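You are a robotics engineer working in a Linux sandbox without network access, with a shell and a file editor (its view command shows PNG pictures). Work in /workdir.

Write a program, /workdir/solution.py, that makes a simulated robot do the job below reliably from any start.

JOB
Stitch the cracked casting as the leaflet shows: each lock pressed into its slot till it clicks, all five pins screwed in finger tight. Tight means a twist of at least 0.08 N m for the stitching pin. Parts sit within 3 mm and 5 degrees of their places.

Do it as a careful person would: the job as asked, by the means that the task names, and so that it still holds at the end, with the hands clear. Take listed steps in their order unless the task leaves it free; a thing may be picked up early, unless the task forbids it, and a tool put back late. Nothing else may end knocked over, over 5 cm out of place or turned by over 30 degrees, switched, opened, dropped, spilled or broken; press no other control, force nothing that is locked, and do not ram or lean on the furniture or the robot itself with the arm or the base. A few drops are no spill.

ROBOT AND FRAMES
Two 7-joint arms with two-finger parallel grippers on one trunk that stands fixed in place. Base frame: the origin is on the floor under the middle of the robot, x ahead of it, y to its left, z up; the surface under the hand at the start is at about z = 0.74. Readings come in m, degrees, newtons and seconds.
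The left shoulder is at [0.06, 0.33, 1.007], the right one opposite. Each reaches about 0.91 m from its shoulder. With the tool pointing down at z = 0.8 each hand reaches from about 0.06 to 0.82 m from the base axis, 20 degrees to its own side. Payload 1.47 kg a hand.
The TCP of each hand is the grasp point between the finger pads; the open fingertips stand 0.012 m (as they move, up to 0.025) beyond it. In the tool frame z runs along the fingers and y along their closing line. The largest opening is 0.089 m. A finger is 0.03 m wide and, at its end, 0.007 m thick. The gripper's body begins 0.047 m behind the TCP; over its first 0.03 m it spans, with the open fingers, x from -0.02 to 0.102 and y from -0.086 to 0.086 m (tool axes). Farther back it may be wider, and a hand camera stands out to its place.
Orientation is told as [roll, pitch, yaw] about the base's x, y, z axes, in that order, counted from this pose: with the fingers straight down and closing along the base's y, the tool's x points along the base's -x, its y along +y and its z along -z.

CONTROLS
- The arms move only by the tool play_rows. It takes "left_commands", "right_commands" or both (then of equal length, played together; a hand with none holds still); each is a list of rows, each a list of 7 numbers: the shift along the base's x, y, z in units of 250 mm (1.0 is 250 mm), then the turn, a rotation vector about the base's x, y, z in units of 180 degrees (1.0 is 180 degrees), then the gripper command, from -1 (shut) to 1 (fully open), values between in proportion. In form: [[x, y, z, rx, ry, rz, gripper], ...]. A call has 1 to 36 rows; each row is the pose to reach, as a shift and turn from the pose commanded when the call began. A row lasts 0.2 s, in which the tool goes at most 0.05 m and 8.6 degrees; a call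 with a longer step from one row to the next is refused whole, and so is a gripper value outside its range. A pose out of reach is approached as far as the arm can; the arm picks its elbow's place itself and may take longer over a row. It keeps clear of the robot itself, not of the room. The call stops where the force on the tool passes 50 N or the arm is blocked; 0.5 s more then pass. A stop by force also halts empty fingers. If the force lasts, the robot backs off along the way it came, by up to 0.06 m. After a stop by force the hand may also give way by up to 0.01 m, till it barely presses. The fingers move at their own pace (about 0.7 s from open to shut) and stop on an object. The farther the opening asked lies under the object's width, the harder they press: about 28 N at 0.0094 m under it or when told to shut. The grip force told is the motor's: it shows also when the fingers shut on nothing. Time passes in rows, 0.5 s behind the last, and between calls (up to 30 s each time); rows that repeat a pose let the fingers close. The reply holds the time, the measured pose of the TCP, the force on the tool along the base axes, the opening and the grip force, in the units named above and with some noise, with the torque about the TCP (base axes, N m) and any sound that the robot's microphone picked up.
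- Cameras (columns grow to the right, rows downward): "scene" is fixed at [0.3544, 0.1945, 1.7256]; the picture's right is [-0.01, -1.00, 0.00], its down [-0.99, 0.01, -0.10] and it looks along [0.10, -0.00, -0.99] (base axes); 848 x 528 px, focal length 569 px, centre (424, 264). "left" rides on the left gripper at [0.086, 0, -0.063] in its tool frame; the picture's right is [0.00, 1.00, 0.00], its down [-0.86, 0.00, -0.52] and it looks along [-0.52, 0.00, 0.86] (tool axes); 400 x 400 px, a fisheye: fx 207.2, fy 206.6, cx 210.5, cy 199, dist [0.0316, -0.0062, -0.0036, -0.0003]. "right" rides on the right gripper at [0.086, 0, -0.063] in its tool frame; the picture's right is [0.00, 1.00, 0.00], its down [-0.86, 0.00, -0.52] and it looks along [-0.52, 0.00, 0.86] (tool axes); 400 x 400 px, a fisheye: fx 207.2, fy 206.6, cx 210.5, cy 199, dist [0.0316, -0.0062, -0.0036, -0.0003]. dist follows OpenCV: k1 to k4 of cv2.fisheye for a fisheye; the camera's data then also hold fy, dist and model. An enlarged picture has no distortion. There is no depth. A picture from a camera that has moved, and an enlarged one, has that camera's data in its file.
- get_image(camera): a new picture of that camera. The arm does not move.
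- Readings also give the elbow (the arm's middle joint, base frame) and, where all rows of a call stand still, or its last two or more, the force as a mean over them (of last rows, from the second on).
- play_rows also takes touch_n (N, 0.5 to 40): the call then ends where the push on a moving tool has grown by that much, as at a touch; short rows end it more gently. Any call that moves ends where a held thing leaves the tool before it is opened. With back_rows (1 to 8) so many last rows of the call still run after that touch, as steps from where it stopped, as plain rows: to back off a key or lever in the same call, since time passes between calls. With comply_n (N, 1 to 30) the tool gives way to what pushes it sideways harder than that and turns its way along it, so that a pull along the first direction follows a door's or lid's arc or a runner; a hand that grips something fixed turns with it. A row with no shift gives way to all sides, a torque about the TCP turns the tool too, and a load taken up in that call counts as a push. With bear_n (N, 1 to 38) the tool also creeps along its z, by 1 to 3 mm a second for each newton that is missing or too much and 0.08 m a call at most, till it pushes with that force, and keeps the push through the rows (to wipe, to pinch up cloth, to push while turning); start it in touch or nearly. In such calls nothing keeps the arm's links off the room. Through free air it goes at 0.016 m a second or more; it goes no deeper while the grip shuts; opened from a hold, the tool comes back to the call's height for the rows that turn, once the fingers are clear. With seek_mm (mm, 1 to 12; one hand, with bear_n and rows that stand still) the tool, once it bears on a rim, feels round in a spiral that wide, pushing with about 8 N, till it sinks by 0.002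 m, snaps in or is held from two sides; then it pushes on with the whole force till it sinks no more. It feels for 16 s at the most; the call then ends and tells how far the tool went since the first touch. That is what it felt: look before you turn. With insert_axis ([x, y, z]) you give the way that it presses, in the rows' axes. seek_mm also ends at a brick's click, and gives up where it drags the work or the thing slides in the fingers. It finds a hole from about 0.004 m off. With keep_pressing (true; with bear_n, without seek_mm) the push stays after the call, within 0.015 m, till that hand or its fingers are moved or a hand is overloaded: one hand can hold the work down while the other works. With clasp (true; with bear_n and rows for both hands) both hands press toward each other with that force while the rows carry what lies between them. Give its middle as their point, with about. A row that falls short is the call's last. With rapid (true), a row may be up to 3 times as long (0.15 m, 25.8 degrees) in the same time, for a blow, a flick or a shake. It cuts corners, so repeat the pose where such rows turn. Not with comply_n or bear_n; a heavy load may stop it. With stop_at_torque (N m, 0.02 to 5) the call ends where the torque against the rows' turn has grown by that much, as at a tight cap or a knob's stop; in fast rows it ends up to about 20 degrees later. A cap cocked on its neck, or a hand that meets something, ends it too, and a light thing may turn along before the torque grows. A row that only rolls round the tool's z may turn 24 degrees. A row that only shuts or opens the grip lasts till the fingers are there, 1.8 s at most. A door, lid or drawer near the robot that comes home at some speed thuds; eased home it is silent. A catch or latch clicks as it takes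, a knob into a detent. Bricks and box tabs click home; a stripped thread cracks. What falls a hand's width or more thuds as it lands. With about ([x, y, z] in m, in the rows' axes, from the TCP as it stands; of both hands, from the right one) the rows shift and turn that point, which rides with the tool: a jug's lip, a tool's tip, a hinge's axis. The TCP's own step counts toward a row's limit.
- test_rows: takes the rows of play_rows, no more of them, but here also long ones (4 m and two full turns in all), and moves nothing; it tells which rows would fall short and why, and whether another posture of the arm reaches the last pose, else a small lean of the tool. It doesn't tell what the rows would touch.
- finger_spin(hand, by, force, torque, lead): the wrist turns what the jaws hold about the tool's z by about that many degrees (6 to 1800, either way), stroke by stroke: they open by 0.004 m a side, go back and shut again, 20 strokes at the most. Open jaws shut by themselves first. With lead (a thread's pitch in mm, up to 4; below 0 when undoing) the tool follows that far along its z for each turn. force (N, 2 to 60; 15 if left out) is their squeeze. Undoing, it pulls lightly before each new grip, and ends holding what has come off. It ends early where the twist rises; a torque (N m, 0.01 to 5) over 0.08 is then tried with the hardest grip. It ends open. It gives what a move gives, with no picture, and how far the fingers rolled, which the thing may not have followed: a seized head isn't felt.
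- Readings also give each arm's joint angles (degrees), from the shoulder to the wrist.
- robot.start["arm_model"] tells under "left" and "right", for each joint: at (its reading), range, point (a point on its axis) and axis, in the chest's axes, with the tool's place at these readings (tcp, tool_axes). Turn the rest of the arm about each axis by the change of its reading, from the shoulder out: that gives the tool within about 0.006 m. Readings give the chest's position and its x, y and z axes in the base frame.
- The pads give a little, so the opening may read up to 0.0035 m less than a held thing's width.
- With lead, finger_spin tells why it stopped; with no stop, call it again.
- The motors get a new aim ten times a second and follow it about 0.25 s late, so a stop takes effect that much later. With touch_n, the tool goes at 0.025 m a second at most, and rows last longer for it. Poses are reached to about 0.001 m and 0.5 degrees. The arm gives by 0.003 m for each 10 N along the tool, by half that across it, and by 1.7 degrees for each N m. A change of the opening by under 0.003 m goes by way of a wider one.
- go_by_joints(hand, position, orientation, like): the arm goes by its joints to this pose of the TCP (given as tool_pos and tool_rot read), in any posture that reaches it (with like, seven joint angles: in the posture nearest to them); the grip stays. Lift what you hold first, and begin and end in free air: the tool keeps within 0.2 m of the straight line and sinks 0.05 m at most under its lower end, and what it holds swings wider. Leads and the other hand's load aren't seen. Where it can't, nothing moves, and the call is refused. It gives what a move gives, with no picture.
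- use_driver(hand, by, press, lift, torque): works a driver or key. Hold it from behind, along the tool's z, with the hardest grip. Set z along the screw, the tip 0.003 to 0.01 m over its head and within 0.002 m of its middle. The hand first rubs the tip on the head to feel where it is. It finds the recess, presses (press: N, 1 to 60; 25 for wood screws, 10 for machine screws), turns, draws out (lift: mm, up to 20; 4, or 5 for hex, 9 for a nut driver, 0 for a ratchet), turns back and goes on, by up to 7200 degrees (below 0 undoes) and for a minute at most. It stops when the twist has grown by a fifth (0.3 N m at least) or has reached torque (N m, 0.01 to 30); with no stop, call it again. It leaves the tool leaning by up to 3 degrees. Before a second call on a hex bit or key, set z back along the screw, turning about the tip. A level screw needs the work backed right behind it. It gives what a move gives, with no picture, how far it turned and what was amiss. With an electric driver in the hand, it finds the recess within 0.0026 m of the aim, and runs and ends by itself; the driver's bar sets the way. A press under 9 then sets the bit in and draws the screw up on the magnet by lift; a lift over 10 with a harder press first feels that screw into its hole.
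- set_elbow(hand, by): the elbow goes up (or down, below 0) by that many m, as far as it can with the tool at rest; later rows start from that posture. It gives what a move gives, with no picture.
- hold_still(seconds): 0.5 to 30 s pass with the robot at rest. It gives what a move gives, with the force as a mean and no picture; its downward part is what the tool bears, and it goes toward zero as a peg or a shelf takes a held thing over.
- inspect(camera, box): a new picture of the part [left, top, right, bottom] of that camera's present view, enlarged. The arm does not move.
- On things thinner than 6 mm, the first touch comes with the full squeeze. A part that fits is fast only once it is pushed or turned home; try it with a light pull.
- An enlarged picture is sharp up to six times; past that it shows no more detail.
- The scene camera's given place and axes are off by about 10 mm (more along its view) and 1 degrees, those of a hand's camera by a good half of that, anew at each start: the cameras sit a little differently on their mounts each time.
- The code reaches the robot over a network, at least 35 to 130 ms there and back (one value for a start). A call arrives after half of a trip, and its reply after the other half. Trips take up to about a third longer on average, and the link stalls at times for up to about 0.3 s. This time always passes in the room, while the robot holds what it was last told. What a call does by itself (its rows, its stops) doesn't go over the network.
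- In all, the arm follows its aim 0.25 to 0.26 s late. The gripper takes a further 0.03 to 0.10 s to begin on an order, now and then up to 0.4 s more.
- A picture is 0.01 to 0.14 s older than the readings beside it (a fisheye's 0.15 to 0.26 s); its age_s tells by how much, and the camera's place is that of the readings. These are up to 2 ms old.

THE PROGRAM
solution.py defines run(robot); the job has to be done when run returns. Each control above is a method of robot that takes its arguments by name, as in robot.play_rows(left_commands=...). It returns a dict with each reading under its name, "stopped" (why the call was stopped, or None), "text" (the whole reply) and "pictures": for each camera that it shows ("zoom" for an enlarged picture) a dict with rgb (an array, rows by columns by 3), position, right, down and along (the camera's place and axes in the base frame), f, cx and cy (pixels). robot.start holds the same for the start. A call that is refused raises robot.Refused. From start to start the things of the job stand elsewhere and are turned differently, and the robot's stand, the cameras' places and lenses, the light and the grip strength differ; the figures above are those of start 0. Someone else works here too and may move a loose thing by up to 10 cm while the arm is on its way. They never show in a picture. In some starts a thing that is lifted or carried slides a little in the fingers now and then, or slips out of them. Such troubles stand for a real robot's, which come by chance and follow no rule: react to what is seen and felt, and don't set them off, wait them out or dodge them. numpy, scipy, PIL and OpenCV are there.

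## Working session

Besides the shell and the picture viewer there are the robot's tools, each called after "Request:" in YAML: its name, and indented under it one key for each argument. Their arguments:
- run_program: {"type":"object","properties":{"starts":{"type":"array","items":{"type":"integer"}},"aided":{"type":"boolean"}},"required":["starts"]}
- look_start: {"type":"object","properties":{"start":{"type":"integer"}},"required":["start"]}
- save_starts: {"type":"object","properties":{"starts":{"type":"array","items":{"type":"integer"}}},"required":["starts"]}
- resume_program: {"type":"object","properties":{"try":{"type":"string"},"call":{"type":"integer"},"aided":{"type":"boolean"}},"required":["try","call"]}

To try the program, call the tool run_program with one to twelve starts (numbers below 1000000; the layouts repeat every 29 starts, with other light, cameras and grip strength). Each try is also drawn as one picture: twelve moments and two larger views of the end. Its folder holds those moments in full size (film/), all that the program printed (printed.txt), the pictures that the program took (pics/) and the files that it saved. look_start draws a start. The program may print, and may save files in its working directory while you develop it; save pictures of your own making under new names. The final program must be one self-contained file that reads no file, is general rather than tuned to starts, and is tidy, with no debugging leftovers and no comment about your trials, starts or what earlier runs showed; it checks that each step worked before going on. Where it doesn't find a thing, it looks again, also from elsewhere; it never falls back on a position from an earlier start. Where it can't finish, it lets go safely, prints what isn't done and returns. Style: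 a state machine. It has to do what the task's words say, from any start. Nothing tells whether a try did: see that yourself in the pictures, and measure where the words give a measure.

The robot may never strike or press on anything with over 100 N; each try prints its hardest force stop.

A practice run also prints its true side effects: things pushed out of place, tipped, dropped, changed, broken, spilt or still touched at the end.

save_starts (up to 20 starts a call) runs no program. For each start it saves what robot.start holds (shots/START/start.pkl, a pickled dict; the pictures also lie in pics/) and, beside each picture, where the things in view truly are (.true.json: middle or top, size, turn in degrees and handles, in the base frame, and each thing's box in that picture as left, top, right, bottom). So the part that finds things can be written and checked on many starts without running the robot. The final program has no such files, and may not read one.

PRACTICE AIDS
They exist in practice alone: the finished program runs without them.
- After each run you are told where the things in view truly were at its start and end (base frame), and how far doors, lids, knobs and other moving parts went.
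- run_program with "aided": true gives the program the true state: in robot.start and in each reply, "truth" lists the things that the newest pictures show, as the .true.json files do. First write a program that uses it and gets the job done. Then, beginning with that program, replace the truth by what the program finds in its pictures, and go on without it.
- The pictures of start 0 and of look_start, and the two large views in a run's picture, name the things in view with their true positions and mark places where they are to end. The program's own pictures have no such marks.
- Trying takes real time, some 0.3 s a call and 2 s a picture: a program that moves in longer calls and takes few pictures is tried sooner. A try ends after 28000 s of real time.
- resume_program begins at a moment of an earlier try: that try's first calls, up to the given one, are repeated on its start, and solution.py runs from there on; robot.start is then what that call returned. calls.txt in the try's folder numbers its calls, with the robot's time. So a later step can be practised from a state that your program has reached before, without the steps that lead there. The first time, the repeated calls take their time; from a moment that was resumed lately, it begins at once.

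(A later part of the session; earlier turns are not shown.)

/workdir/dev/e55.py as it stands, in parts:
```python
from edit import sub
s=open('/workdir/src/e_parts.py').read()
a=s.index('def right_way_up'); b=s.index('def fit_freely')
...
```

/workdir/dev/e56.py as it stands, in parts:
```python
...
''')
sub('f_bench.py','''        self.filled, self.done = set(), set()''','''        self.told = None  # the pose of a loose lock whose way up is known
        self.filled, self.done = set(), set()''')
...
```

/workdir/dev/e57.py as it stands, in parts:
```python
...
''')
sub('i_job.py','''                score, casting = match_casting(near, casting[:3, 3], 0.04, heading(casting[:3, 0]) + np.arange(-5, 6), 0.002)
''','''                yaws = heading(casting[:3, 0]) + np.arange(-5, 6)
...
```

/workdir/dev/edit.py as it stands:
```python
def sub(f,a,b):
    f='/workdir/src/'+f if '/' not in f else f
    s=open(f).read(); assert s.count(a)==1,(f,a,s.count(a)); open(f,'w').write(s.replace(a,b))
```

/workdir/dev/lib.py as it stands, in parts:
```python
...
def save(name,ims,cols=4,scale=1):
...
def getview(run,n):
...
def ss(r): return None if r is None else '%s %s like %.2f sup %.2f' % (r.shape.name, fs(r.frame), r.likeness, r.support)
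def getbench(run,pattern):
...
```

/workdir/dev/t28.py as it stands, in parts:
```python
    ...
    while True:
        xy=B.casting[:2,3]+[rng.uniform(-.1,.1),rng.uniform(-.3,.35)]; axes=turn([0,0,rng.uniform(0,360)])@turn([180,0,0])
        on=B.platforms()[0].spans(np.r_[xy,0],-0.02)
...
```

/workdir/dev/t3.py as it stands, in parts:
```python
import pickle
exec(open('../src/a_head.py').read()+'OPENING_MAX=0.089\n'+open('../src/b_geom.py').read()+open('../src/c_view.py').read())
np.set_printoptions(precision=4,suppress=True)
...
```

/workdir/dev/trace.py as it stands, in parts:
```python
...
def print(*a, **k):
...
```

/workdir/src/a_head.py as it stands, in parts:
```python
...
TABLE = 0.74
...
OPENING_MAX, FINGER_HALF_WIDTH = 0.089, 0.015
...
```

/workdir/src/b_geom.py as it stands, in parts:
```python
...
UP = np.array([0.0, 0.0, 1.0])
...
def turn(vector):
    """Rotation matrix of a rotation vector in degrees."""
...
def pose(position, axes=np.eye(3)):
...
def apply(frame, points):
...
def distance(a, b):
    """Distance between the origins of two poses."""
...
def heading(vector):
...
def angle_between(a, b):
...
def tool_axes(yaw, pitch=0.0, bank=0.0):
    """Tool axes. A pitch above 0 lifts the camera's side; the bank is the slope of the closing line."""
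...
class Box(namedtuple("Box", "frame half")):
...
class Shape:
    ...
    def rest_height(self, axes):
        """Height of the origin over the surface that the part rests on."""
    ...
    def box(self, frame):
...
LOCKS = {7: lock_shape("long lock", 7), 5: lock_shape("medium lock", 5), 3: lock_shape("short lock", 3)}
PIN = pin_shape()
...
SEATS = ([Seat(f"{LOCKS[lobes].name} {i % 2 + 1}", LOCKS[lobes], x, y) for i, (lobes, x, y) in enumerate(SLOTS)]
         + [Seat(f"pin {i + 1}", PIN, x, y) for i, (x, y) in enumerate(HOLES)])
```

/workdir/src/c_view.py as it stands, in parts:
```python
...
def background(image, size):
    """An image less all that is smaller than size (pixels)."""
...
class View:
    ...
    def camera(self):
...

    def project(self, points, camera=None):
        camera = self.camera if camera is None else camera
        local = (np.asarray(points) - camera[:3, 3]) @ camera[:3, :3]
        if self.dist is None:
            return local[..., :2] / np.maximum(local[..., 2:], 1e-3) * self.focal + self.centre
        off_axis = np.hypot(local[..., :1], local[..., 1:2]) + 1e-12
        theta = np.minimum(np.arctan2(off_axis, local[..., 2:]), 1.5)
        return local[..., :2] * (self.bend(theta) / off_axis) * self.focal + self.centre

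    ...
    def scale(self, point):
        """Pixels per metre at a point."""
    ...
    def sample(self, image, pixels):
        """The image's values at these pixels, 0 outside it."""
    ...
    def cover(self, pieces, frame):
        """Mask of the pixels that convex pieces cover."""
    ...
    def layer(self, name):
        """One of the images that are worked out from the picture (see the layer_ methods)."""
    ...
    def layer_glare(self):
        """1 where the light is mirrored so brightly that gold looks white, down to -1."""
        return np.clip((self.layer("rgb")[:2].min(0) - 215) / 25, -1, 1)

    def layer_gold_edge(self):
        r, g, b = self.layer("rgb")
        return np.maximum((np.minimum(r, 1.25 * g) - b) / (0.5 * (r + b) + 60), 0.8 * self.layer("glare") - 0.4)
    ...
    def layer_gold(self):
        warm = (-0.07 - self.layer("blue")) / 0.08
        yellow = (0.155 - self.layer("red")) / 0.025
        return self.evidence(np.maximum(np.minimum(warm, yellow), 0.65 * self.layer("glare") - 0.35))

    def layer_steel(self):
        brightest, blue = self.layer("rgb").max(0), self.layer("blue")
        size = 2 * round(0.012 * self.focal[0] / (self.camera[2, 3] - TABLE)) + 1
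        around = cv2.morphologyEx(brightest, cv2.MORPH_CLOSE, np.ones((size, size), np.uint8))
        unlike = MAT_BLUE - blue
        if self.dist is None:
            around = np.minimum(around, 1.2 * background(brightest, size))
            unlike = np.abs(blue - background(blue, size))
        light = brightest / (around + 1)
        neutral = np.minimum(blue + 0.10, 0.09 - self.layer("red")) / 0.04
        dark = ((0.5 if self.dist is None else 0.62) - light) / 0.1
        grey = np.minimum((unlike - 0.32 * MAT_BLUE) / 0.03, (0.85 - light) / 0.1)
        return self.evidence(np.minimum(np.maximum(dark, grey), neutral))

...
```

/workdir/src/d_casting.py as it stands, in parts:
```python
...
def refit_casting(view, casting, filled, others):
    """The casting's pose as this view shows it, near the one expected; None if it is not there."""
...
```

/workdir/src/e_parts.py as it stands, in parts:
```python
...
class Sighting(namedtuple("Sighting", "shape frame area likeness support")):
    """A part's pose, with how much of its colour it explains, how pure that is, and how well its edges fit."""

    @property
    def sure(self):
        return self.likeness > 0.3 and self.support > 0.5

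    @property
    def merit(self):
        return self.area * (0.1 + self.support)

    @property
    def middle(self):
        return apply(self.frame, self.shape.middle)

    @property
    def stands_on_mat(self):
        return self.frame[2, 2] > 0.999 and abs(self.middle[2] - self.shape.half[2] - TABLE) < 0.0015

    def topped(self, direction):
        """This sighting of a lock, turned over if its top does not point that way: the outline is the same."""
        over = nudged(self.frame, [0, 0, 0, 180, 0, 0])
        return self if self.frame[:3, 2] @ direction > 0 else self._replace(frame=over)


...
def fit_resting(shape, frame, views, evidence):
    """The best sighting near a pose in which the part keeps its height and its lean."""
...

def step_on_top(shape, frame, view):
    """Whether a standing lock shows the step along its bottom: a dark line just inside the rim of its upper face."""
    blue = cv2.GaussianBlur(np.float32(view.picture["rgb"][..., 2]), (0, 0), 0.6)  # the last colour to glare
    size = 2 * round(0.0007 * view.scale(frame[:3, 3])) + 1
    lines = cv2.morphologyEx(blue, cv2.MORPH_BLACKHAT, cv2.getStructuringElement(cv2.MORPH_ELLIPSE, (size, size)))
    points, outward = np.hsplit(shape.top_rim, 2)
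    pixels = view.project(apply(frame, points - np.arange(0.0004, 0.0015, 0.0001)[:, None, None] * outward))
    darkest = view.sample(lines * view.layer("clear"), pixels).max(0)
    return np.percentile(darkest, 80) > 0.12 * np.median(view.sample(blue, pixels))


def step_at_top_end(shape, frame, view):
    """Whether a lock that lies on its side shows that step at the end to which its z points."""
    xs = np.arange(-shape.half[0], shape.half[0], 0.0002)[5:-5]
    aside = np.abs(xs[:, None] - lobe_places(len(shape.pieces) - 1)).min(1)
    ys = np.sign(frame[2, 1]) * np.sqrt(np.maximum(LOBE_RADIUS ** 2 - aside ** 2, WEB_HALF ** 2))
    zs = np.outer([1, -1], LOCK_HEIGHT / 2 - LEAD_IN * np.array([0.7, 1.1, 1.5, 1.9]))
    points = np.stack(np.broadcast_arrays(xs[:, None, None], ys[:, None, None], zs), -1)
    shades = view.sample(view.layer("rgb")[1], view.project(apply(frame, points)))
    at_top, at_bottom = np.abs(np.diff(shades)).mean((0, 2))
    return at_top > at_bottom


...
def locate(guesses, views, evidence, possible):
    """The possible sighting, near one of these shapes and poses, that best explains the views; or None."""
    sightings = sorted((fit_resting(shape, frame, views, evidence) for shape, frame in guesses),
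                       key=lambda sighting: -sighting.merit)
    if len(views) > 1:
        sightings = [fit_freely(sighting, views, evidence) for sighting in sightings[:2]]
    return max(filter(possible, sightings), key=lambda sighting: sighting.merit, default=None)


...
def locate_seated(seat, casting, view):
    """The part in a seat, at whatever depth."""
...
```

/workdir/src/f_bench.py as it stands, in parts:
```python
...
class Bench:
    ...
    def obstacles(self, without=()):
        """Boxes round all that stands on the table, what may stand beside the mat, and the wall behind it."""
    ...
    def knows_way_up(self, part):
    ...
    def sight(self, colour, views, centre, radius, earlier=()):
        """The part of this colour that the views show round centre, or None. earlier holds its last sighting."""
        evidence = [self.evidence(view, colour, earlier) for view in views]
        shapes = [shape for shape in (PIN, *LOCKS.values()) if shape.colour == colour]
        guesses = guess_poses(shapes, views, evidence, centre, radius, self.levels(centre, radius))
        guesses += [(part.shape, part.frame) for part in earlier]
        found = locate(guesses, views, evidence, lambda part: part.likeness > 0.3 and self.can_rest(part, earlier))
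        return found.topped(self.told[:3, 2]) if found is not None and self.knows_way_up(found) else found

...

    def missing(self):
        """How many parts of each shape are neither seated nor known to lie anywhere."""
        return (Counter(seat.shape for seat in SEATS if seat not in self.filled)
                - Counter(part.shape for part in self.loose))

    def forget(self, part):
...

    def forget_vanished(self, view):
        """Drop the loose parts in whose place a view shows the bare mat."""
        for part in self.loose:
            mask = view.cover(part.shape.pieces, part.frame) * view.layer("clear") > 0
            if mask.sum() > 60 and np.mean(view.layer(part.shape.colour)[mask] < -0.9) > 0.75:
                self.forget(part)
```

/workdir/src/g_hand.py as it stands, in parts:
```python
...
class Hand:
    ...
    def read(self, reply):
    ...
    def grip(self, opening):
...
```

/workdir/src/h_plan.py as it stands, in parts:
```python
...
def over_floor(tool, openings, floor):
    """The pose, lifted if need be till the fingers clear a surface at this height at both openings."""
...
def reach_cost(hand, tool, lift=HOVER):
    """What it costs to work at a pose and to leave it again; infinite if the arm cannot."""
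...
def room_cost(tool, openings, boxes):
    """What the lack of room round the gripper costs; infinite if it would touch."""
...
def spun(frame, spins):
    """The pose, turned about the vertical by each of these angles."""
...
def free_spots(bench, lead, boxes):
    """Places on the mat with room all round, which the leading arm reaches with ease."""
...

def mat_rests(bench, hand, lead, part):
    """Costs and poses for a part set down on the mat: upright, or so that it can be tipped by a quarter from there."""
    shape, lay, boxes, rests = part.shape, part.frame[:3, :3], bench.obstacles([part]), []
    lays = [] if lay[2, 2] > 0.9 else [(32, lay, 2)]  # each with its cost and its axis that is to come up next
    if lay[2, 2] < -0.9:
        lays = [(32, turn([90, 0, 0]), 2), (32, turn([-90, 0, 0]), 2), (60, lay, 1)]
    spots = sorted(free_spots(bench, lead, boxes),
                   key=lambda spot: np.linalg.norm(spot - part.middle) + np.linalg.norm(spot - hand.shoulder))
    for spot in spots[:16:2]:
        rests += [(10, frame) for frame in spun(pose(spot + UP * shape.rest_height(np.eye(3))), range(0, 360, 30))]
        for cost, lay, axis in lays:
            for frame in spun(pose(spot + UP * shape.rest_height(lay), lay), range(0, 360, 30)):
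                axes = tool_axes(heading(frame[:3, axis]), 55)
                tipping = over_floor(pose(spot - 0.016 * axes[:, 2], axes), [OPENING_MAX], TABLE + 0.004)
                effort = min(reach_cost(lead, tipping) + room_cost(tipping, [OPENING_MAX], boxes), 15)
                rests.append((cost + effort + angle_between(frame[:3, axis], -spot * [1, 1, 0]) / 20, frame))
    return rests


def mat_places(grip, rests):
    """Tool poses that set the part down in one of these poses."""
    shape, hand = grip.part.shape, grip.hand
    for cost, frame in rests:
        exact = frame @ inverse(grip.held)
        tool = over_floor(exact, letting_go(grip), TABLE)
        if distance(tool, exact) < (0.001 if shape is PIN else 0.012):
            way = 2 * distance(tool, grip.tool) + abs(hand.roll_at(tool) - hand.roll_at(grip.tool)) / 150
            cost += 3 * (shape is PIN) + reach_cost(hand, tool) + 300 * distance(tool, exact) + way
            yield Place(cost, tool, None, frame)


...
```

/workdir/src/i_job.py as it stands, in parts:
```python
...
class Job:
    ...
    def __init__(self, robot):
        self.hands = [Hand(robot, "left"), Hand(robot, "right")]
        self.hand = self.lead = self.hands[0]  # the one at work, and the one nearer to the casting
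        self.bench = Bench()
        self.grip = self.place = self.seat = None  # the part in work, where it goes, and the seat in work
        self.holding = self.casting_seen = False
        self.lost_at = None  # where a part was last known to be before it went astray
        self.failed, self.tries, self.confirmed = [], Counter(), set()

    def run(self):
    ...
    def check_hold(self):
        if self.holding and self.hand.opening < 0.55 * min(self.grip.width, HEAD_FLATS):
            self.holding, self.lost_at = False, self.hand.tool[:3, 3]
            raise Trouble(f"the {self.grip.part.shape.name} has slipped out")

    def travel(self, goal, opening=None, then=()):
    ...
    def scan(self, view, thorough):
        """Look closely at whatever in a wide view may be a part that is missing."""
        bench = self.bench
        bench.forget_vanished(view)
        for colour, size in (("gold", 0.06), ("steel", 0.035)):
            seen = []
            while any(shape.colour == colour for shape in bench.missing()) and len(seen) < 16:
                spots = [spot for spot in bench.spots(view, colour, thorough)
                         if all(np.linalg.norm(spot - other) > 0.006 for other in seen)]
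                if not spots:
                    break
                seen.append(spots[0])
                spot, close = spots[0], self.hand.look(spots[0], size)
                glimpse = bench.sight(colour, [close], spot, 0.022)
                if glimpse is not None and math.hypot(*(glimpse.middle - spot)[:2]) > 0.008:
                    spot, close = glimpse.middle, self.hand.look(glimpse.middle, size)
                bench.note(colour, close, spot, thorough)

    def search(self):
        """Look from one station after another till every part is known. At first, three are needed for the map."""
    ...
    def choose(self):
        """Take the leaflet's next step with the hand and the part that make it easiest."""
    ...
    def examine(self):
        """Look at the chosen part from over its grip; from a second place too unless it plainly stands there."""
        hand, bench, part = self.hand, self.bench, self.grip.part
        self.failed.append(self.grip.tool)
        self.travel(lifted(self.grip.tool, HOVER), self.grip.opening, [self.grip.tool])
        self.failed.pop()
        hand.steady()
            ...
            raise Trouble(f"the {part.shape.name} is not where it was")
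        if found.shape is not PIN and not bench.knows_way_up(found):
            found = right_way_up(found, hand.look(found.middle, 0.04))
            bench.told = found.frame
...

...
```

```bash
cd /workdir/dev; cat > e58.py <<'E'
from edit import sub
import re
s=open('/workdir/src/e_parts.py').read()
a=s.index('    blue = cv2.GaussianBlur(np.float32(view.picture'); b=s.index('\n\ndef step_at_top_end')
s=s[:a]+'''    rgb, size = cv2.GaussianBlur(np.float32(view.picture["rgb"]), (0, 0), 0.6), 0.0007 * view.scale(frame[:3, 3])
    disc = cv2.getStructuringElement(cv2.MORPH_ELLIPSE, (2 * round(size) + 1,) * 2)
    red, _, blue = cv2.split(cv2.morphologyEx(rgb, cv2.MORPH_CLOSE, disc))
    face = cv2.erode(red, None) > 0.6 * cv2.dilate(red, disc)
    lines = (blue - rgb[..., 2]) / (blue + 10) * face * view.layer("clear")  # blue is the last colour to glare
    points, outward = np.hsplit(shape.top_rim, 2)
    pixels = view.project(apply(frame, points - np.arange(0.0004, 0.0015, 0.0001)[:, None, None] * outward))
    return np.percentile(view.sample(lines, pixels).max(0), 80) > 0.13
'''+s[b:]
open('/workdir/src/e_parts.py','w').write(s)
sub('i_job.py','''        if found.shape is not PIN and not bench.knows_way_up(found):
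''','''        tumbled = found.shape in self.dropped or not found.stands_on_mat
        if found.shape is not PIN and tumbled and not bench.knows_way_up(found):
''')
sub('i_job.py','''            self.holding, self.lost_at = False, self.hand.tool[:3, 3]
''','''            self.holding, self.lost_at = False, self.hand.tool[:3, 3]
            self.dropped.add(self.grip.part.shape)
''')
sub('i_job.py','''        self.failed, self.tries, self.confirmed = [], Counter(), set()
''','''        self.dropped, self.confirmed = set(), set()  # shapes that have fallen, and seats whose part has felt fast
        self.failed, self.tries = [], Counter()  # tool poses that did not work, and how often each thing was tried
''')
s=open('/workdir/src/h_plan.py').read()
a=s.index('def mat_rests'); b=s.index('def mat_places')
s=s[:a]+'''def tipping_cost(hand, spot, direction, width, boxes):
    """What it will cost to take a part at this spot so that it can be tipped up from this direction."""
    axes, openings = tool_axes(heading(direction), 55), (width, min(width + 0.016, OPENING_MAX))
    tool = over_floor(pose(spot - 0.01 * axes[:, 2], axes), openings, TABLE + 0.003)
    crowded = room_cost(tool, openings, [Box(box.frame, box.half + 0.008) for box in boxes])
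    return min(reach_cost(hand, tool) + crowded, 15) + angle_between(direction, -spot * [1, 1, 0]) / 20


def mat_rests(bench, hand, lead, part):
    """Costs and poses for a part set down on the mat: upright, or so that it can be tipped by a quarter from there."""
    shape, lay, boxes, rests = part.shape, part.frame[:3, :3], bench.obstacles([part]), []
    lays = [] if lay[2, 2] > 0.9 else [(32, lay, 2)]  # each with its cost and its axis that is to come up next
    if lay[2, 2] < -0.9:
        lays = [(32, turn([90, 0, 0]), 2), (32, turn([-90, 0, 0]), 2), (60, lay, 1)]
    spots = sorted(free_spots(bench, lead, boxes),
                   key=lambda spot: np.linalg.norm(spot - part.middle) + np.linalg.norm(spot - hand.shoulder))
    for spot in spots[:16:2]:
        rests += [(10, frame) for frame in spun(pose(spot + UP * shape.rest_height(np.eye(3))), range(0, 360, 30))]
        for cost, lay, axis in lays if np.linalg.norm(spot - part.middle) > 0.04 else ():
            rests += [(cost + tipping_cost(lead, spot, frame[:3, axis], 2 * shape.half[0], boxes), frame)
                      for frame in spun(pose(spot + UP * shape.rest_height(lay), lay), range(0, 360, 30))]
    return rests


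'''+s[b:]
open('/workdir/src/h_plan.py','w').write(s)
sub('c_view.py','''        """1 where the light is mirrored so brightly that gold looks white, down to -1."""
        return np.clip((self.layer("rgb")[:2].min(0) - 215) / 25, -1, 1)
''','''        """1 where the light is mirrored so brightly that gold looks white, down to -1."""
        yellow = self.layer("rgb")[:2].min(0)
        stands_out = (yellow / (background(yellow, self.part_width) + 1) - 1.15) / 0.1
        return np.clip(np.maximum(np.minimum((yellow - 185) / 20, stands_out), (yellow - 240) / 50), -1, 1)
''')
sub('c_view.py','''np.minimum(warm, yellow), 0.65 * self.layer("glare") - 0.35))''','''np.minimum(warm, yellow), 0.9 * self.layer("glare") - 0.1))''')
sub('c_view.py','''        brightest, blue = self.layer("rgb").max(0), self.layer("blue")
        size = 2 * round(0.012 * self.focal[0] / (self.camera[2, 3] - TABLE)) + 1
''','''        brightest, blue, size = self.layer("rgb").max(0), self.layer("blue"), self.part_width
''')
sub('c_view.py','''    def project(self, points''','''    @property
    def part_width(self):
        """An odd number of pixels that is more than any part on the table is wide."""
        return 2 * round(0.012 * self.focal[0] / (self.camera[2, 3] - TABLE)) + 1

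    def project(self, points''')
E
python3 reg.py '01[56]*' gold 2>&1 | tail -12; python3 e58.py; python3 reg.py '01[56]*' gold 2>&1 | tail -12
```

```text
016_start15 11 search FALSE medium lock (0.4863 0.3334 0.7480|0.0 0.0 92.5) like 0.84 sup 0.59 None
016_start15 23 search FALSE medium lock (0.4847 0.3551 0.7480|0.0 0.0 92.3) like 0.70 sup 0.64 None
016_start15 60 search FALSE short lock (0.4862 0.3226 0.7480|0.0 0.0 92.6) like 0.72 sup 0.59 None
016_start15 65 search FALSE short lock (0.4842 0.3661 0.7480|0.0 0.0 92.5) like 0.43 sup 0.63 None
016_start15 89 search FALSE short lock (0.4844 0.3663 0.7480|0.0 0.0 92.4) like 0.44 sup 0.62 None
016_start16 44 search WRONG short lock (0.6672 0.2899 0.7479|0.0 0.0 -6.6) like 0.86 sup 0.86 ([0.668, 0.29, 0.748], 180)
016_start16 45 examine WRONG short lock (0.6682 0.2904 0.7479|0.0 0.0 173.1) like 0.83 sup 0.89 ([0.668, 0.29, 0.748], 180)
016_start17 23 search MISS long lock (0.7463 0.5505 0.7478|0.0 0.0 -0.4) like 0.79 sup 0.45 ([0.746, 0.551, 0.748], 0)
016_start20 23 search MISS short lock (0.7630 0.4045 0.7479|0.0 0.0 169.9) like 0.79 sup 0.46 ([0.763, 0.404, 0.748], 0)
016_start21 11 search MISS long lock (0.6830 0.2818 0.7478|0.0 0.0 165.6) like 0.88 sup 0.48 ([0.683, 0.282, 0.748], 0)
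016_start28 11 search FALSE medium lock (0.5372 0.2433 0.7479|0.0 0.0 58.7) like 0.85 sup 0.69 None
[(('gold', '', 'FALSE'), 11), (('gold', '', 'MISS'), 4), (('gold', '', 'WRONG'), 4), (('gold', '', 'none ok'), 24), (('gold', '', 'ok'), 269), (('gold', 'tilt', 'WRONG'), 2), (('gold', 'tilt', 'ok'), 6)]
016_start15 23 search FALSE medium lock (0.4850 0.3551 0.7479|0.0 0.0 92.5) like 0.78 sup 0.70 None
016_start15 60 search FALSE short lock (0.4862 0.3226 0.7480|0.0 0.0 92.6) like 0.72 sup 0.59 None
016_start15 65 search FALSE short lock (0.4845 0.3661 0.7479|0.0 0.0 92.3) like 0.43 sup 0.67 None
016_start15 89 search FALSE short lock (0.4848 0.3663 0.7479|0.0 0.0 92.5) like 0.44 sup 0.64 None
016_start16 44 search WRONG short lock (0.6672 0.2899 0.7479|0.0 0.0 -6.6) like 0.86 sup 0.86 ([0.668, 0.29, 0.748], 180)
016_start16 45 examine WRONG short lock (0.6682 0.2904 0.7479|0.0 0.0 173.1) like 0.83 sup 0.89 ([0.668, 0.29, 0.748], 180)
016_start17 23 search MISS long lock (0.7463 0.5505 0.7478|0.0 0.0 -0.4) like 0.79 sup 0.45 ([0.746, 0.551, 0.748], 0)
016_start20 23 search MISS short lock (0.7630 0.4045 0.7479|0.0 0.0 169.9) like 0.79 sup 0.46 ([0.763, 0.404, 0.748], 0)
016_start21 11 search MISS long lock (0.6830 0.2818 0.7478|0.0 0.0 165.6) like 0.88 sup 0.48 ([0.683, 0.282, 0.748], 0)
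016_start28 11 search FALSE medium lock (0.5372 0.2433 0.7479|0.0 0.0 58.7) like 0.85 sup 0.69 None
016_start28 23 search MISS short lock (0.5818 0.3854 0.7479|0.0 0.0 166.0) like 0.70 sup 0.49 ([0.582, 0.386, 0.748], 0)
[(('gold', '', 'FALSE'), 11), (('gold', '', 'MISS'), 4), (('gold', '', 'WRONG'), 2), (('gold', '', 'none ok'), 24), (('gold', '', 'ok'), 271), (('gold', 'tilt', 'WRONG'), 2), (('gold', 'tilt', 'ok'), 6)]
```

```bash
cd /workdir/dev; cat > e59.py <<'E'
from edit import sub
sub('e_parts.py','''def step_on_top(''','''def lengthened(shape, frame):
    """The longer locks, each with its pose, of which this part may be but one end."""
    return [(lock, frame @ pose([side * (lock.half[0] - shape.half[0]), 0, 0])) for lock in LOCKS.values()
            for side in (-1, 1) if shape is not PIN and lock.half[0] > shape.half[0]]


def step_on_top(''')
sub('f_bench.py','''        guesses += [(part.shape, part.frame) for part in earlier]
''','''        guesses += [longer for guess in guesses[:1] for longer in lengthened(*guess)]
        guesses += [(part.shape, part.frame) for part in earlier]
''')
sub('f_bench.py','''    def missing(self):
        """How many parts of each shape are neither seated nor known to lie anywhere."""
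        return (Counter(seat.shape for seat in SEATS if seat not in self.filled)
                - Counter(part.shape for part in self.loose))
''','''    def stock(self):
        """How many parts of each shape are known to lie about, less those that the empty seats need."""
        stock = Counter(part.shape for part in self.loose)
        stock.subtract(seat.shape for seat in SEATS if seat not in self.filled)
        return stock

    def missing(self):
        return -self.stock()
''')
sub('f_bench.py','''    def forget_vanished(self, view):
        """Drop the loose parts in whose place a view shows the bare mat."""
        for part in self.loose:
            mask = view.cover(part.shape.pieces, part.frame) * view.layer("clear") > 0
            if mask.sum() > 60 and np.mean(view.layer(part.shape.colour)[mask] < -0.9) > 0.75:
                self.forget(part)
''','''    def forget_unlikely(self, view):
        """Drop the parts in view in whose place the mat is bare, and those of a shape of which there are too many."""
        stock = self.stock()
        for part in self.loose:
            mask = view.cover(part.shape.pieces, part.frame) * view.layer("clear") > 0
            likeness = view.layer(part.shape.colour)[mask]
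            if len(likeness) > 60 and (stock[part.shape] > 0 or np.mean(likeness < -0.9) > 0.75):
                self.forget(part)
''')
sub('i_job.py','forget_vanished','forget_unlikely')
E
python3 e59.py; python3 lint.py; python3 reg.py '01[56]*' gold 2>&1 | tail -22; cat > t34.py <<'E'
from lib import *
R='019_start52'; b=getbench(R,'0173'); b.loose=[]
ims=[]
for n in (21,22,23,25,64,65,67):
    v=getview(R,n); r=b.sight('gold',[v],v.d['point'],0.022); print(n,ss(r)); ims.append(np.dstack([(v.layer('gold')+1)*127]*3))
for n in (18,): 
    v=getview(R,n); t=time.time(); ims.append(np.dstack([(v.layer('gold')+1)*127]*3)); print(time.time()-t)
save('a',ims,4,0.8)
E
python3 t34.py
```

```text
layer? layer_gold_edge
layer? layer_steel_edge
undefined set()
015_start0 10 search WRONG medium lock (0.5151 0.3256 0.7450|90.0 0.0 2.5) like 0.78 sup 0.56 ([0.514, 0.322, 0.748], 0)
015_start2 11 search FALSE short lock (0.6270 0.3873 0.7479|0.0 0.0 138.1) like 0.81 sup 0.63 None
015_start7 24 search FALSE long lock (0.4995 0.4241 0.7478|0.0 0.0 72.0) like 0.88 sup 0.67 None
016_start11 10 search FALSE short lock (0.5102 0.2877 0.7479|0.0 0.0 118.4) like 0.87 sup 0.68 None
016_start11 64 search WRONG short lock (0.5010 0.3054 0.7480|0.0 0.0 118.8) like 0.50 sup 0.70 ([0.506, 0.296, 0.748], 0)
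016_start11 75 search FALSE short lock (0.5019 0.3025 0.7480|0.0 0.0 118.3) like 0.40 sup 0.70 None
016_start12 10 search FALSE medium lock (0.4573 0.2937 0.7479|0.0 0.0 59.6) like 0.88 sup 0.69 None
016_start15 11 search FALSE long lock (0.4856 0.3436 0.7478|0.0 0.0 92.7) like 0.81 sup 0.61 None
016_start15 23 search FALSE long lock (0.4855 0.3441 0.7479|0.0 0.0 92.5) like 0.78 sup 0.71 None
016_start15 60 search FALSE short lock (0.4862 0.3226 0.7480|0.0 0.0 92.6) like 0.72 sup 0.59 None
016_start15 65 search FALSE short lock (0.4845 0.3661 0.7479|0.0 0.0 92.3) like 0.43 sup 0.67 None
016_start15 89 search FALSE short lock (0.4848 0.3663 0.7479|0.0 0.0 92.5) like 0.44 sup 0.64 None
016_start16 44 search WRONG short lock (0.6672 0.2899 0.7479|0.0 0.0 -6.6) like 0.86 sup 0.86 ([0.668, 0.29, 0.748], 180)
016_start16 45 examine WRONG short lock (0.6682 0.2904 0.7479|0.0 0.0 173.1) like 0.83 sup 0.89 ([0.668, 0.29, 0.748], 180)
016_start17 23 search MISS long lock (0.7463 0.5505 0.7478|0.0 0.0 -0.4) like 0.79 sup 0.45 ([0.746, 0.551, 0.748], 0)
016_start20 23 search MISS short lock (0.7630 0.4045 0.7479|0.0 0.0 169.9) like 0.79 sup 0.46 ([0.763, 0.404, 0.748], 0)
016_start21 11 search MISS long lock (0.6830 0.2818 0.7478|0.0 0.0 165.6) like 0.88 sup 0.48 ([0.683, 0.282, 0.748], 0)
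016_start28 11 search FALSE medium lock (0.5372 0.2433 0.7479|0.0 0.0 58.7) like 0.85 sup 0.69 None
016_start28 23 search MISS short lock (0.5818 0.3854 0.7479|0.0 0.0 166.0) like 0.70 sup 0.49 ([0.582, 0.386, 0.748], 0)
[(('gold', '', 'FALSE'), 11), (('gold', '', 'MISS'), 4), (('gold', '', 'WRONG'), 2), (('gold', '', 'none ok'), 24), (('gold', '', 'ok'), 271), (('gold', 'tilt', 'WRONG'), 2), (('gold', 'tilt', 'ok'), 6)]
21 long lock (0.5224 0.5276 0.7480|0.0 0.0 53.4) like 0.71 sup 0.63
22 long lock (0.3937 0.5504 0.7478|0.0 0.0 132.5) like 0.72 sup 0.56
23 long lock (0.3936 0.5504 0.7478|0.0 0.0 132.4) like 0.73 sup 0.56
25 long lock (0.5219 0.5280 0.7478|0.0 0.0 52.7) like 0.83 sup 0.61
64 long lock (0.5222 0.5280 0.7479|0.0 0.0 53.5) like 0.78 sup 0.62
65 long lock (0.5224 0.5279 0.7480|0.0 0.0 53.9) like 0.78 sup 0.64
67 medium lock (0.5157 0.5192 0.7479|0.0 0.0 52.9) like 0.81 sup 0.59
0.17189764976501465
```

View /workdir/v/a.png

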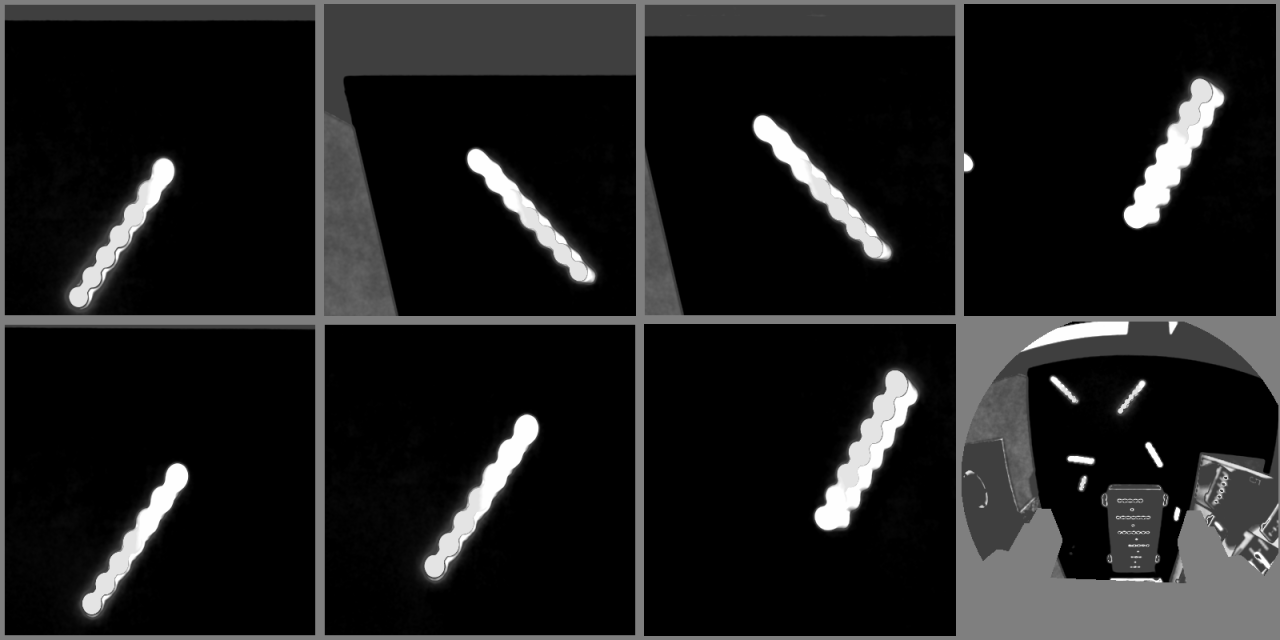

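```bash
cd /workdir/dev; cat > e60.py <<'E'
from edit import sub
sub('f_bench.py','''        guesses += [longer for guess in guesses[:1] for longer in lengthened(*guess)]
''','')
sub('e_parts.py','''    sightings = sorted((fit_resting(shape, frame, views, evidence) for shape, frame in guesses),
                       key=lambda sighting: -sighting.merit)
''','''    sightings = [fit_resting(shape, frame, views, evidence) for shape, frame in guesses]
    if sightings:
        longer = lengthened(max(sightings, key=lambda sighting: sighting.merit))
        sightings += [fit_resting(shape, frame, views, evidence) for shape, frame in longer]
    sightings.sort(key=lambda sighting: -sighting.merit)
''')
sub('e_parts.py','''def lengthened(shape, frame):''','''def lengthened(part):''')
sub('e_parts.py','''    return [(lock, frame @ pose([side * (lock.half[0] - shape.half[0]), 0, 0])) for lock in LOCKS.values()
            for side in (-1, 1) if shape is not PIN and lock.half[0] > shape.half[0]]
''','''    extras = [(lock, lock.half[0] - part.shape.half[0]) for lock in LOCKS.values() if part.shape is not PIN]
    return [(lock, part.frame @ pose([side * extra, 0, 0])) for lock, extra in extras for side in (-1, 1) if extra > 0]
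''')
E
python3 e60.py; python3 lint.py; python3 t34.py; python3 reg.py '01[56]*' gold 2>&1 | tail -22
```

```text
layer? layer_gold_edge
layer? layer_steel_edge
undefined set()
21 long lock (0.5224 0.5275 0.7480|0.0 0.0 53.3) like 0.71 sup 0.64
22 long lock (0.3937 0.5504 0.7478|0.0 0.0 132.5) like 0.72 sup 0.56
23 long lock (0.3936 0.5504 0.7478|0.0 0.0 132.4) like 0.73 sup 0.56
25 long lock (0.5219 0.5280 0.7478|0.0 0.0 52.7) like 0.83 sup 0.61
64 long lock (0.5222 0.5280 0.7479|0.0 0.0 53.5) like 0.78 sup 0.62
65 long lock (0.5224 0.5279 0.7480|0.0 0.0 53.9) like 0.78 sup 0.64
67 long lock (0.5222 0.5280 0.7477|0.0 0.0 53.1) like 0.79 sup 0.59
0.18461894989013672
015_start0 10 search WRONG medium lock (0.5151 0.3256 0.7450|90.0 0.0 2.5) like 0.78 sup 0.56 ([0.514, 0.322, 0.748], 0)
015_start2 11 search FALSE short lock (0.6270 0.3873 0.7479|0.0 0.0 138.1) like 0.81 sup 0.63 None
015_start7 24 search FALSE long lock (0.4995 0.4241 0.7478|0.0 0.0 72.0) like 0.88 sup 0.66 None
016_start11 10 search FALSE medium lock (0.5051 0.2972 0.7478|0.0 0.0 118.5) like 0.85 sup 0.78 None
016_start11 64 search WRONG short lock (0.5010 0.3054 0.7480|0.0 0.0 118.8) like 0.50 sup 0.70 ([0.506, 0.296, 0.748], 0)
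016_start11 75 search FALSE short lock (0.5019 0.3025 0.7480|0.0 0.0 118.3) like 0.40 sup 0.70 None
016_start12 10 search FALSE medium lock (0.4573 0.2937 0.7479|0.0 0.0 59.6) like 0.88 sup 0.69 None
016_start15 11 search FALSE long lock (0.4856 0.3436 0.7478|0.0 0.0 92.7) like 0.81 sup 0.62 None
016_start15 23 search FALSE long lock (0.4855 0.3441 0.7478|0.0 0.0 92.5) like 0.78 sup 0.71 None
016_start15 60 search FALSE short lock (0.4862 0.3226 0.7480|0.0 0.0 92.6) like 0.72 sup 0.59 None
016_start15 65 search FALSE short lock (0.4845 0.3661 0.7479|0.0 0.0 92.3) like 0.43 sup 0.67 None
016_start15 89 search FALSE short lock (0.4848 0.3663 0.7479|0.0 0.0 92.5) like 0.44 sup 0.64 None
016_start16 44 search WRONG short lock (0.6672 0.2899 0.7479|0.0 0.0 -6.6) like 0.86 sup 0.86 ([0.668, 0.29, 0.748], 180)
016_start16 45 examine WRONG short lock (0.6682 0.2904 0.7479|0.0 0.0 173.1) like 0.83 sup 0.89 ([0.668, 0.29, 0.748], 180)
016_start17 23 search MISS long lock (0.7463 0.5505 0.7478|0.0 0.0 -0.4) like 0.79 sup 0.45 ([0.746, 0.551, 0.748], 0)
016_start20 23 search MISS short lock (0.7630 0.4045 0.7479|0.0 0.0 169.9) like 0.79 sup 0.46 ([0.763, 0.404, 0.748], 0)
016_start21 11 search MISS long lock (0.6830 0.2818 0.7478|0.0 0.0 165.6) like 0.88 sup 0.48 ([0.683, 0.282, 0.748], 0)
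016_start28 11 search FALSE medium lock (0.5372 0.2433 0.7479|0.0 0.0 58.7) like 0.85 sup 0.69 None
016_start28 23 search MISS short lock (0.5818 0.3854 0.7479|0.0 0.0 166.0) like 0.70 sup 0.49 ([0.582, 0.386, 0.748], 0)
[(('gold', '', 'FALSE'), 11), (('gold', '', 'MISS'), 4), (('gold', '', 'WRONG'), 2), (('gold', '', 'none ok'), 24), (('gold', '', 'ok'), 271), (('gold', 'tilt', 'WRONG'), 2), (('gold', 'tilt', 'ok'), 6)]
```

View /workdir/v/a.png

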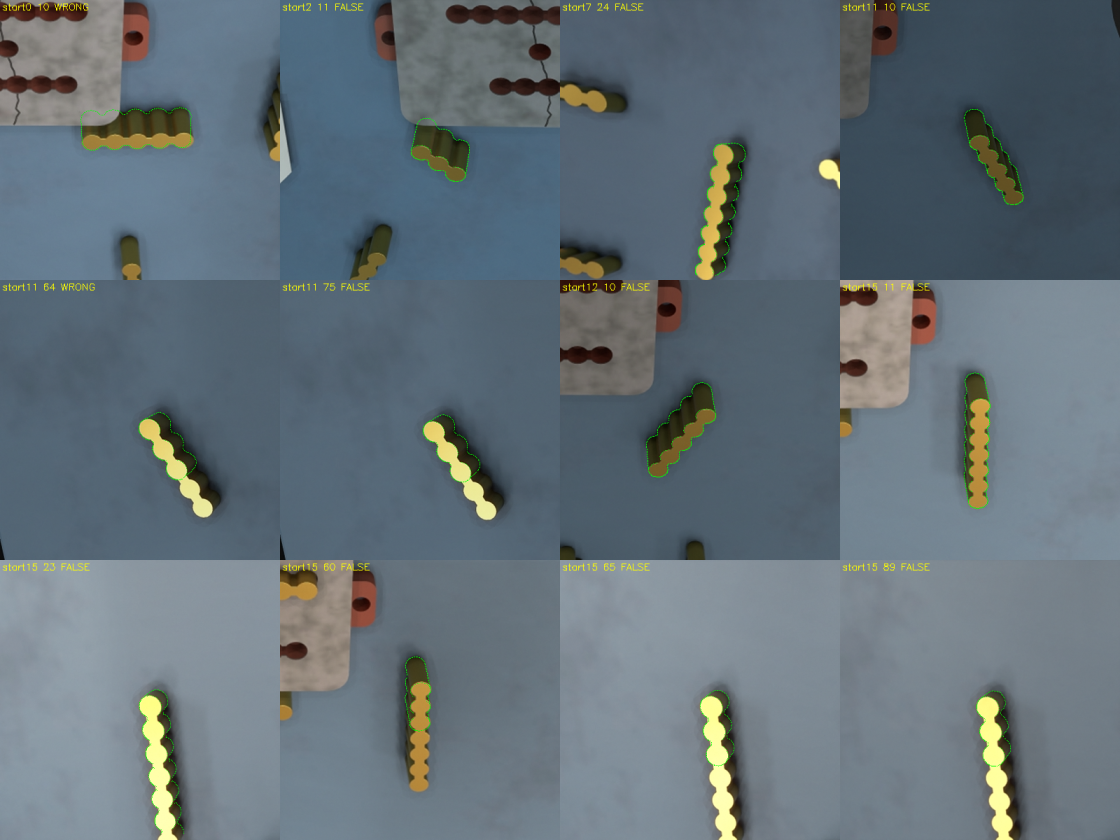

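```bash
cd /workdir/dev; cat > t35.py <<'E'
from lib import *
import re
R=[]
for d in sorted(glob.glob('/workdir/runs/019*')):
    run=d.split('/')[-1]; L=open(d+'/log.txt').read().split('\n'); snaps=sorted(int(f.split('/')[-1][1:5]) for f in glob.glob(d+'/b*choose.pkl'))
    for i,l in enumerate(L):
        m=re.search(r'look (\d+) call (\d+) \[',l)
        if not m or i+2>=len(L): continue
        k=re.search(r"locate_seated \('([\w ]+ lock) .*like (\S+) sup (\S+)'",L[i+2])
        if not k: continue
        v=getview(run,int(m[1]))
        if v.d['state']!='verify': continue
        b=getbench(run,'%04d_choose'%[s for s in snaps if s>=int(m[2])-1][0])
        seat=min(SEATS,key=lambda s:np.linalg.norm(s.frame(b.casting,0)[:2,3]-v.d['point'][:2]))
        r=locate_seated(seat,b.casting,v); c=refit_casting(v,b.casting,b.filled,[(p.shape,p.frame) for p in b.loose])
        R.append([float(k[2]),r.likeness,float(k[3]),r.support,1000*(r.frame[2,3]-0.765),-1 if c is None else 1000*distance(c,b.casting)])
R=np.array(R); print(len(R)); print(np.percentile(R,[0,5,50,95,100],axis=0).round(2))
E
python3 t35.py & 
sed 's/turn(\[180,0,0\])/turn([[90,-90,180][trial\/\/3%3],0,0])/' t28.py > t36.py; timeout 560 python3 t36.py 5 9; wait
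```

```text
19 long lock [0.63 0.5 ]  top to -146 LEp55o>p-35mat:28 L>p0seat:3 12s
67
[[ 0.75  0.75  0.79  0.79 -0.02  0.  ]
 [ 0.8   0.8   0.86  0.86  0.01  0.  ]
 [ 0.88  0.88  0.95  0.95  0.17  0.01]
 [ 0.92  0.92  0.99  0.98  0.55  0.1 ]
 [ 0.92  0.92  0.99  0.99  0.91  0.21]]
23 medium lock [0.44 0.28]  top to 8 LEo>p0LAY:43 LEp55o>p-35mat:26 Lo>p0seat:4 21s
10 short lock [0.49 0.26]  top to -137 LEp55ot>p-35mat:28 Lo>p0seat:4 15s
25 long lock [0.53 0.45]  top to 44 LEp55o>p-35mat:31 L>p0seat:3 11s
8 medium lock [ 0.62 -0.13]  top to -89 LEp-12>p-12LAY:42 LEp55o>p-35mat:26 L>p0seat:4 32s
0 short lock [0.57 0.  ]  top to -153 Lo>p0LAY:38 LEp55o>p-35mat:26 L>p0seat:3 32s
8 long lock [0.57 0.39]  top to -5 L>p-0UPS:63 LEp55o>p-35LAY:48 LEp55o>p-35mat:26 L>p0seat:4 85s
23 medium lock [0.5  0.44]  top to 93 LEp55o>p-35LAY:48 LEp55o>p-35mat:26 Lo>p0seat:4 48s
8 short lock [ 0.53 -0.12]  top to -114 LEo>p0UPS:72 LEp55o>p-35LAY:49 LEp55o>p-35mat:25 Lo>p0seat:4 110s
```

```bash
cd /workdir; python3 dev/brief.py '019*' | grep -E "####|<<|SEEK|REGRIP|SET_DOWN|SEARCH .*SEARCH|TRACEBACK" | grep -v "^ *[0-9]* c[0-9]* l \[l long tilt" | cut -c1-230
```

```text
##### 019_start30
 164 c116 l [l medium c1.6 p0 b0] held(0.84|-0.2 -0.1 -0.1|0.0 0.1 -0.1) SEEK snap
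 237 c172 l [l short c1.5 p0 b0] held(0.88|-0.0 -0.1 0.2|0.0 -0.0 -0.0) SEEK snap
 706 c407 l REGRIP
 828 c470 l REGRIP
 922 c515 l LEAVE <<All six locks are pressed in and all five pins are tight.>> end   926.4 
##### 019_start32
 158 c99 l [l long c2.4 p0 b0] <<CARRY: the long lock has slipped out>> RECOVER SEARCH
1400 c790 l REGRIP
1556 c881 r REGRIP
1644 c925 r LEAVE <<All six locks are pressed in and all five pins are tight.>> end  1649.5 
##### 019_start34
  79 c63 l [l long c2.2 p0 b0] held(0.63|-0.0 -0.0 1.8|0.0 -0.3 0.1) SEEK snap
 549 c341 l REGRIP
 670 c405 l REGRIP
 843 c502 r REGRIP
 934 c546 r LEAVE <<All six locks are pressed in and all five pins are tight.>> end   939.9 
##### 019_start44
  87 c66 l [l long c2.0 p0 b0] held(0.57|0.1 0.2 0.0|0.0 -0.5 0.2) SEEK snap
 217 c144 l [l medium c2.0 p0 b0] held(0.66|0.1 0.1 2.2|-0.0 -0.3 0.1) SEEK snap
 292 c198 l [l short c4.7 p12 b0] <<PICK: the short lock has slipped out>> RECOVER SEARCH
 313 c216 l [l short tilt-90.0 c38.6 p12 b0] <<PICK: the short lock has slipped out>> RECOVER SEARCH
 349 c239 l [l short tilt90.0 c39.7 p0 b0] held(0.49|-0.0 -0.4 0.7|-0.0 0.0 0.2) SET_DOWN SEARCH
 401 c270 l [l short tilt-90.0 c24.8 p55 b0] held(0.45|0.0 0.4 0.1|0.0 0.0 0.0) SET_DOWN SEARCH
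1065 c580 l LEAVE <<All six locks are pressed in and all five pins are tight.>> end  1070.2 
##### 019_start45
 624 c391 l [l pin c3.8 p0 b0] held(0.80|-0.1 -0.0 0.1|0.0 -0.1 0.6) SEEK
 772 c466 l REGRIP
 864 c512 l LEAVE <<All six locks are pressed in and all five pins are tight.>> end   868.5 
##### 019_start47
  77 c63 l [l long c1.7 p0 b0] held(0.79|0.2 -0.1 0.8|0.0 -0.8 -0.2) SEEK snap
 166 c113 l [l medium c2.0 p0 b0] held(0.89|0.1 -0.2 -0.2|-0.0 -0.3 -0.2) SEEK snap
 870 c483 l LEAVE <<All six locks are pressed in and all five pins are tight.>> end   874.7 
##### 019_start48
 770 c453 l REGRIP
 867 c499 l LEAVE <<All six locks are pressed in and all five pins are tight.>> end   871.2 
##### 019_start51
 228 c172 l [l short c3.1 p0 b0] <<PICK: the short lock has slipped out>> RECOVER SEARCH
 248 c189 l [l short c4.9 p12 b0] held(0.76|-0.3 -0.2 0.1|-0.0 0.1 0.0) SEEK snap
 293 c216 l [l short tilt90.0 c39.2 p0 b0] <<CARRY: the short lock has slipped out>> RECOVER SEARCH
 338 c241 l [l short tilt90.0 c35.6 p0 b0] held(1.00|-0.3 -0.0 0.0|0.0 0.4 0.0) SET_DOWN SEARCH
 408 c270 l [l short tilt-90.0 c24.9 p55 b0] held(0.43|0.3 0.0 0.4|0.0 0.0 0.0) SET_DOWN SEARCH
 475 c299 l [l short c1.3 p0 b0] held(0.90|-0.1 -0.1 0.4|-0.0 0.0 -0.0) SEEK snap
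1050 c585 l LEAVE <<All six locks are pressed in and all five pins are tight.>> end  1054.9 
##### 019_start52
 MAKE_ROOM FIND_CASTING CALIBRATE SEARCH CALIBRATE SEARCH
 452 c332 r LEAVE <<Not done: long lock 1, medium lock 1, medium lock 2, short lock 1, short lock 2, pin 1, pin 2, pin 3, pin 4, pin 5>> end   456.2 
##### 019_start53
 227 c176 l [l short c2.2 p0 b0] <<PICK: the fingers shut to 0 mm, not on the short lock>> RECOVER SEARCH
 852 c498 l LEAVE <<All six locks are pressed in and all five pins are tight.>> end   856.1 
##### 019_start54
 MAKE_ROOM FIND_CASTING CALIBRATE SEARCH CALIBRATE SEARCH
 377 c285 l [l short c1.9 p0 b0] held(0.87|-0.2 0.1 0.5|-0.0 0.1 0.0) SEEK snap
 417 c310 l [l short c5.2 p0 b-10] <<PICK: the fingers shut to 0 mm, not on the short lock>> RECOVER SEARCH
 859 c535 l REGRIP
 983 c598 l REGRIP
1077 c641 l LEAVE <<All six locks are pressed in and all five pins are tight.>> end  1081.5 
##### 019_start56
 146 c108 l [l medium c2.2 p0 b0] thud <<CARRY: the medium lock has slipped out>> RECOVER SEARCH
 739 c412 l REGRIP
 861 c479 l REGRIP
 954 c524 l LEAVE <<All six locks are pressed in and all five pins are tight.>> end   958.0 
```

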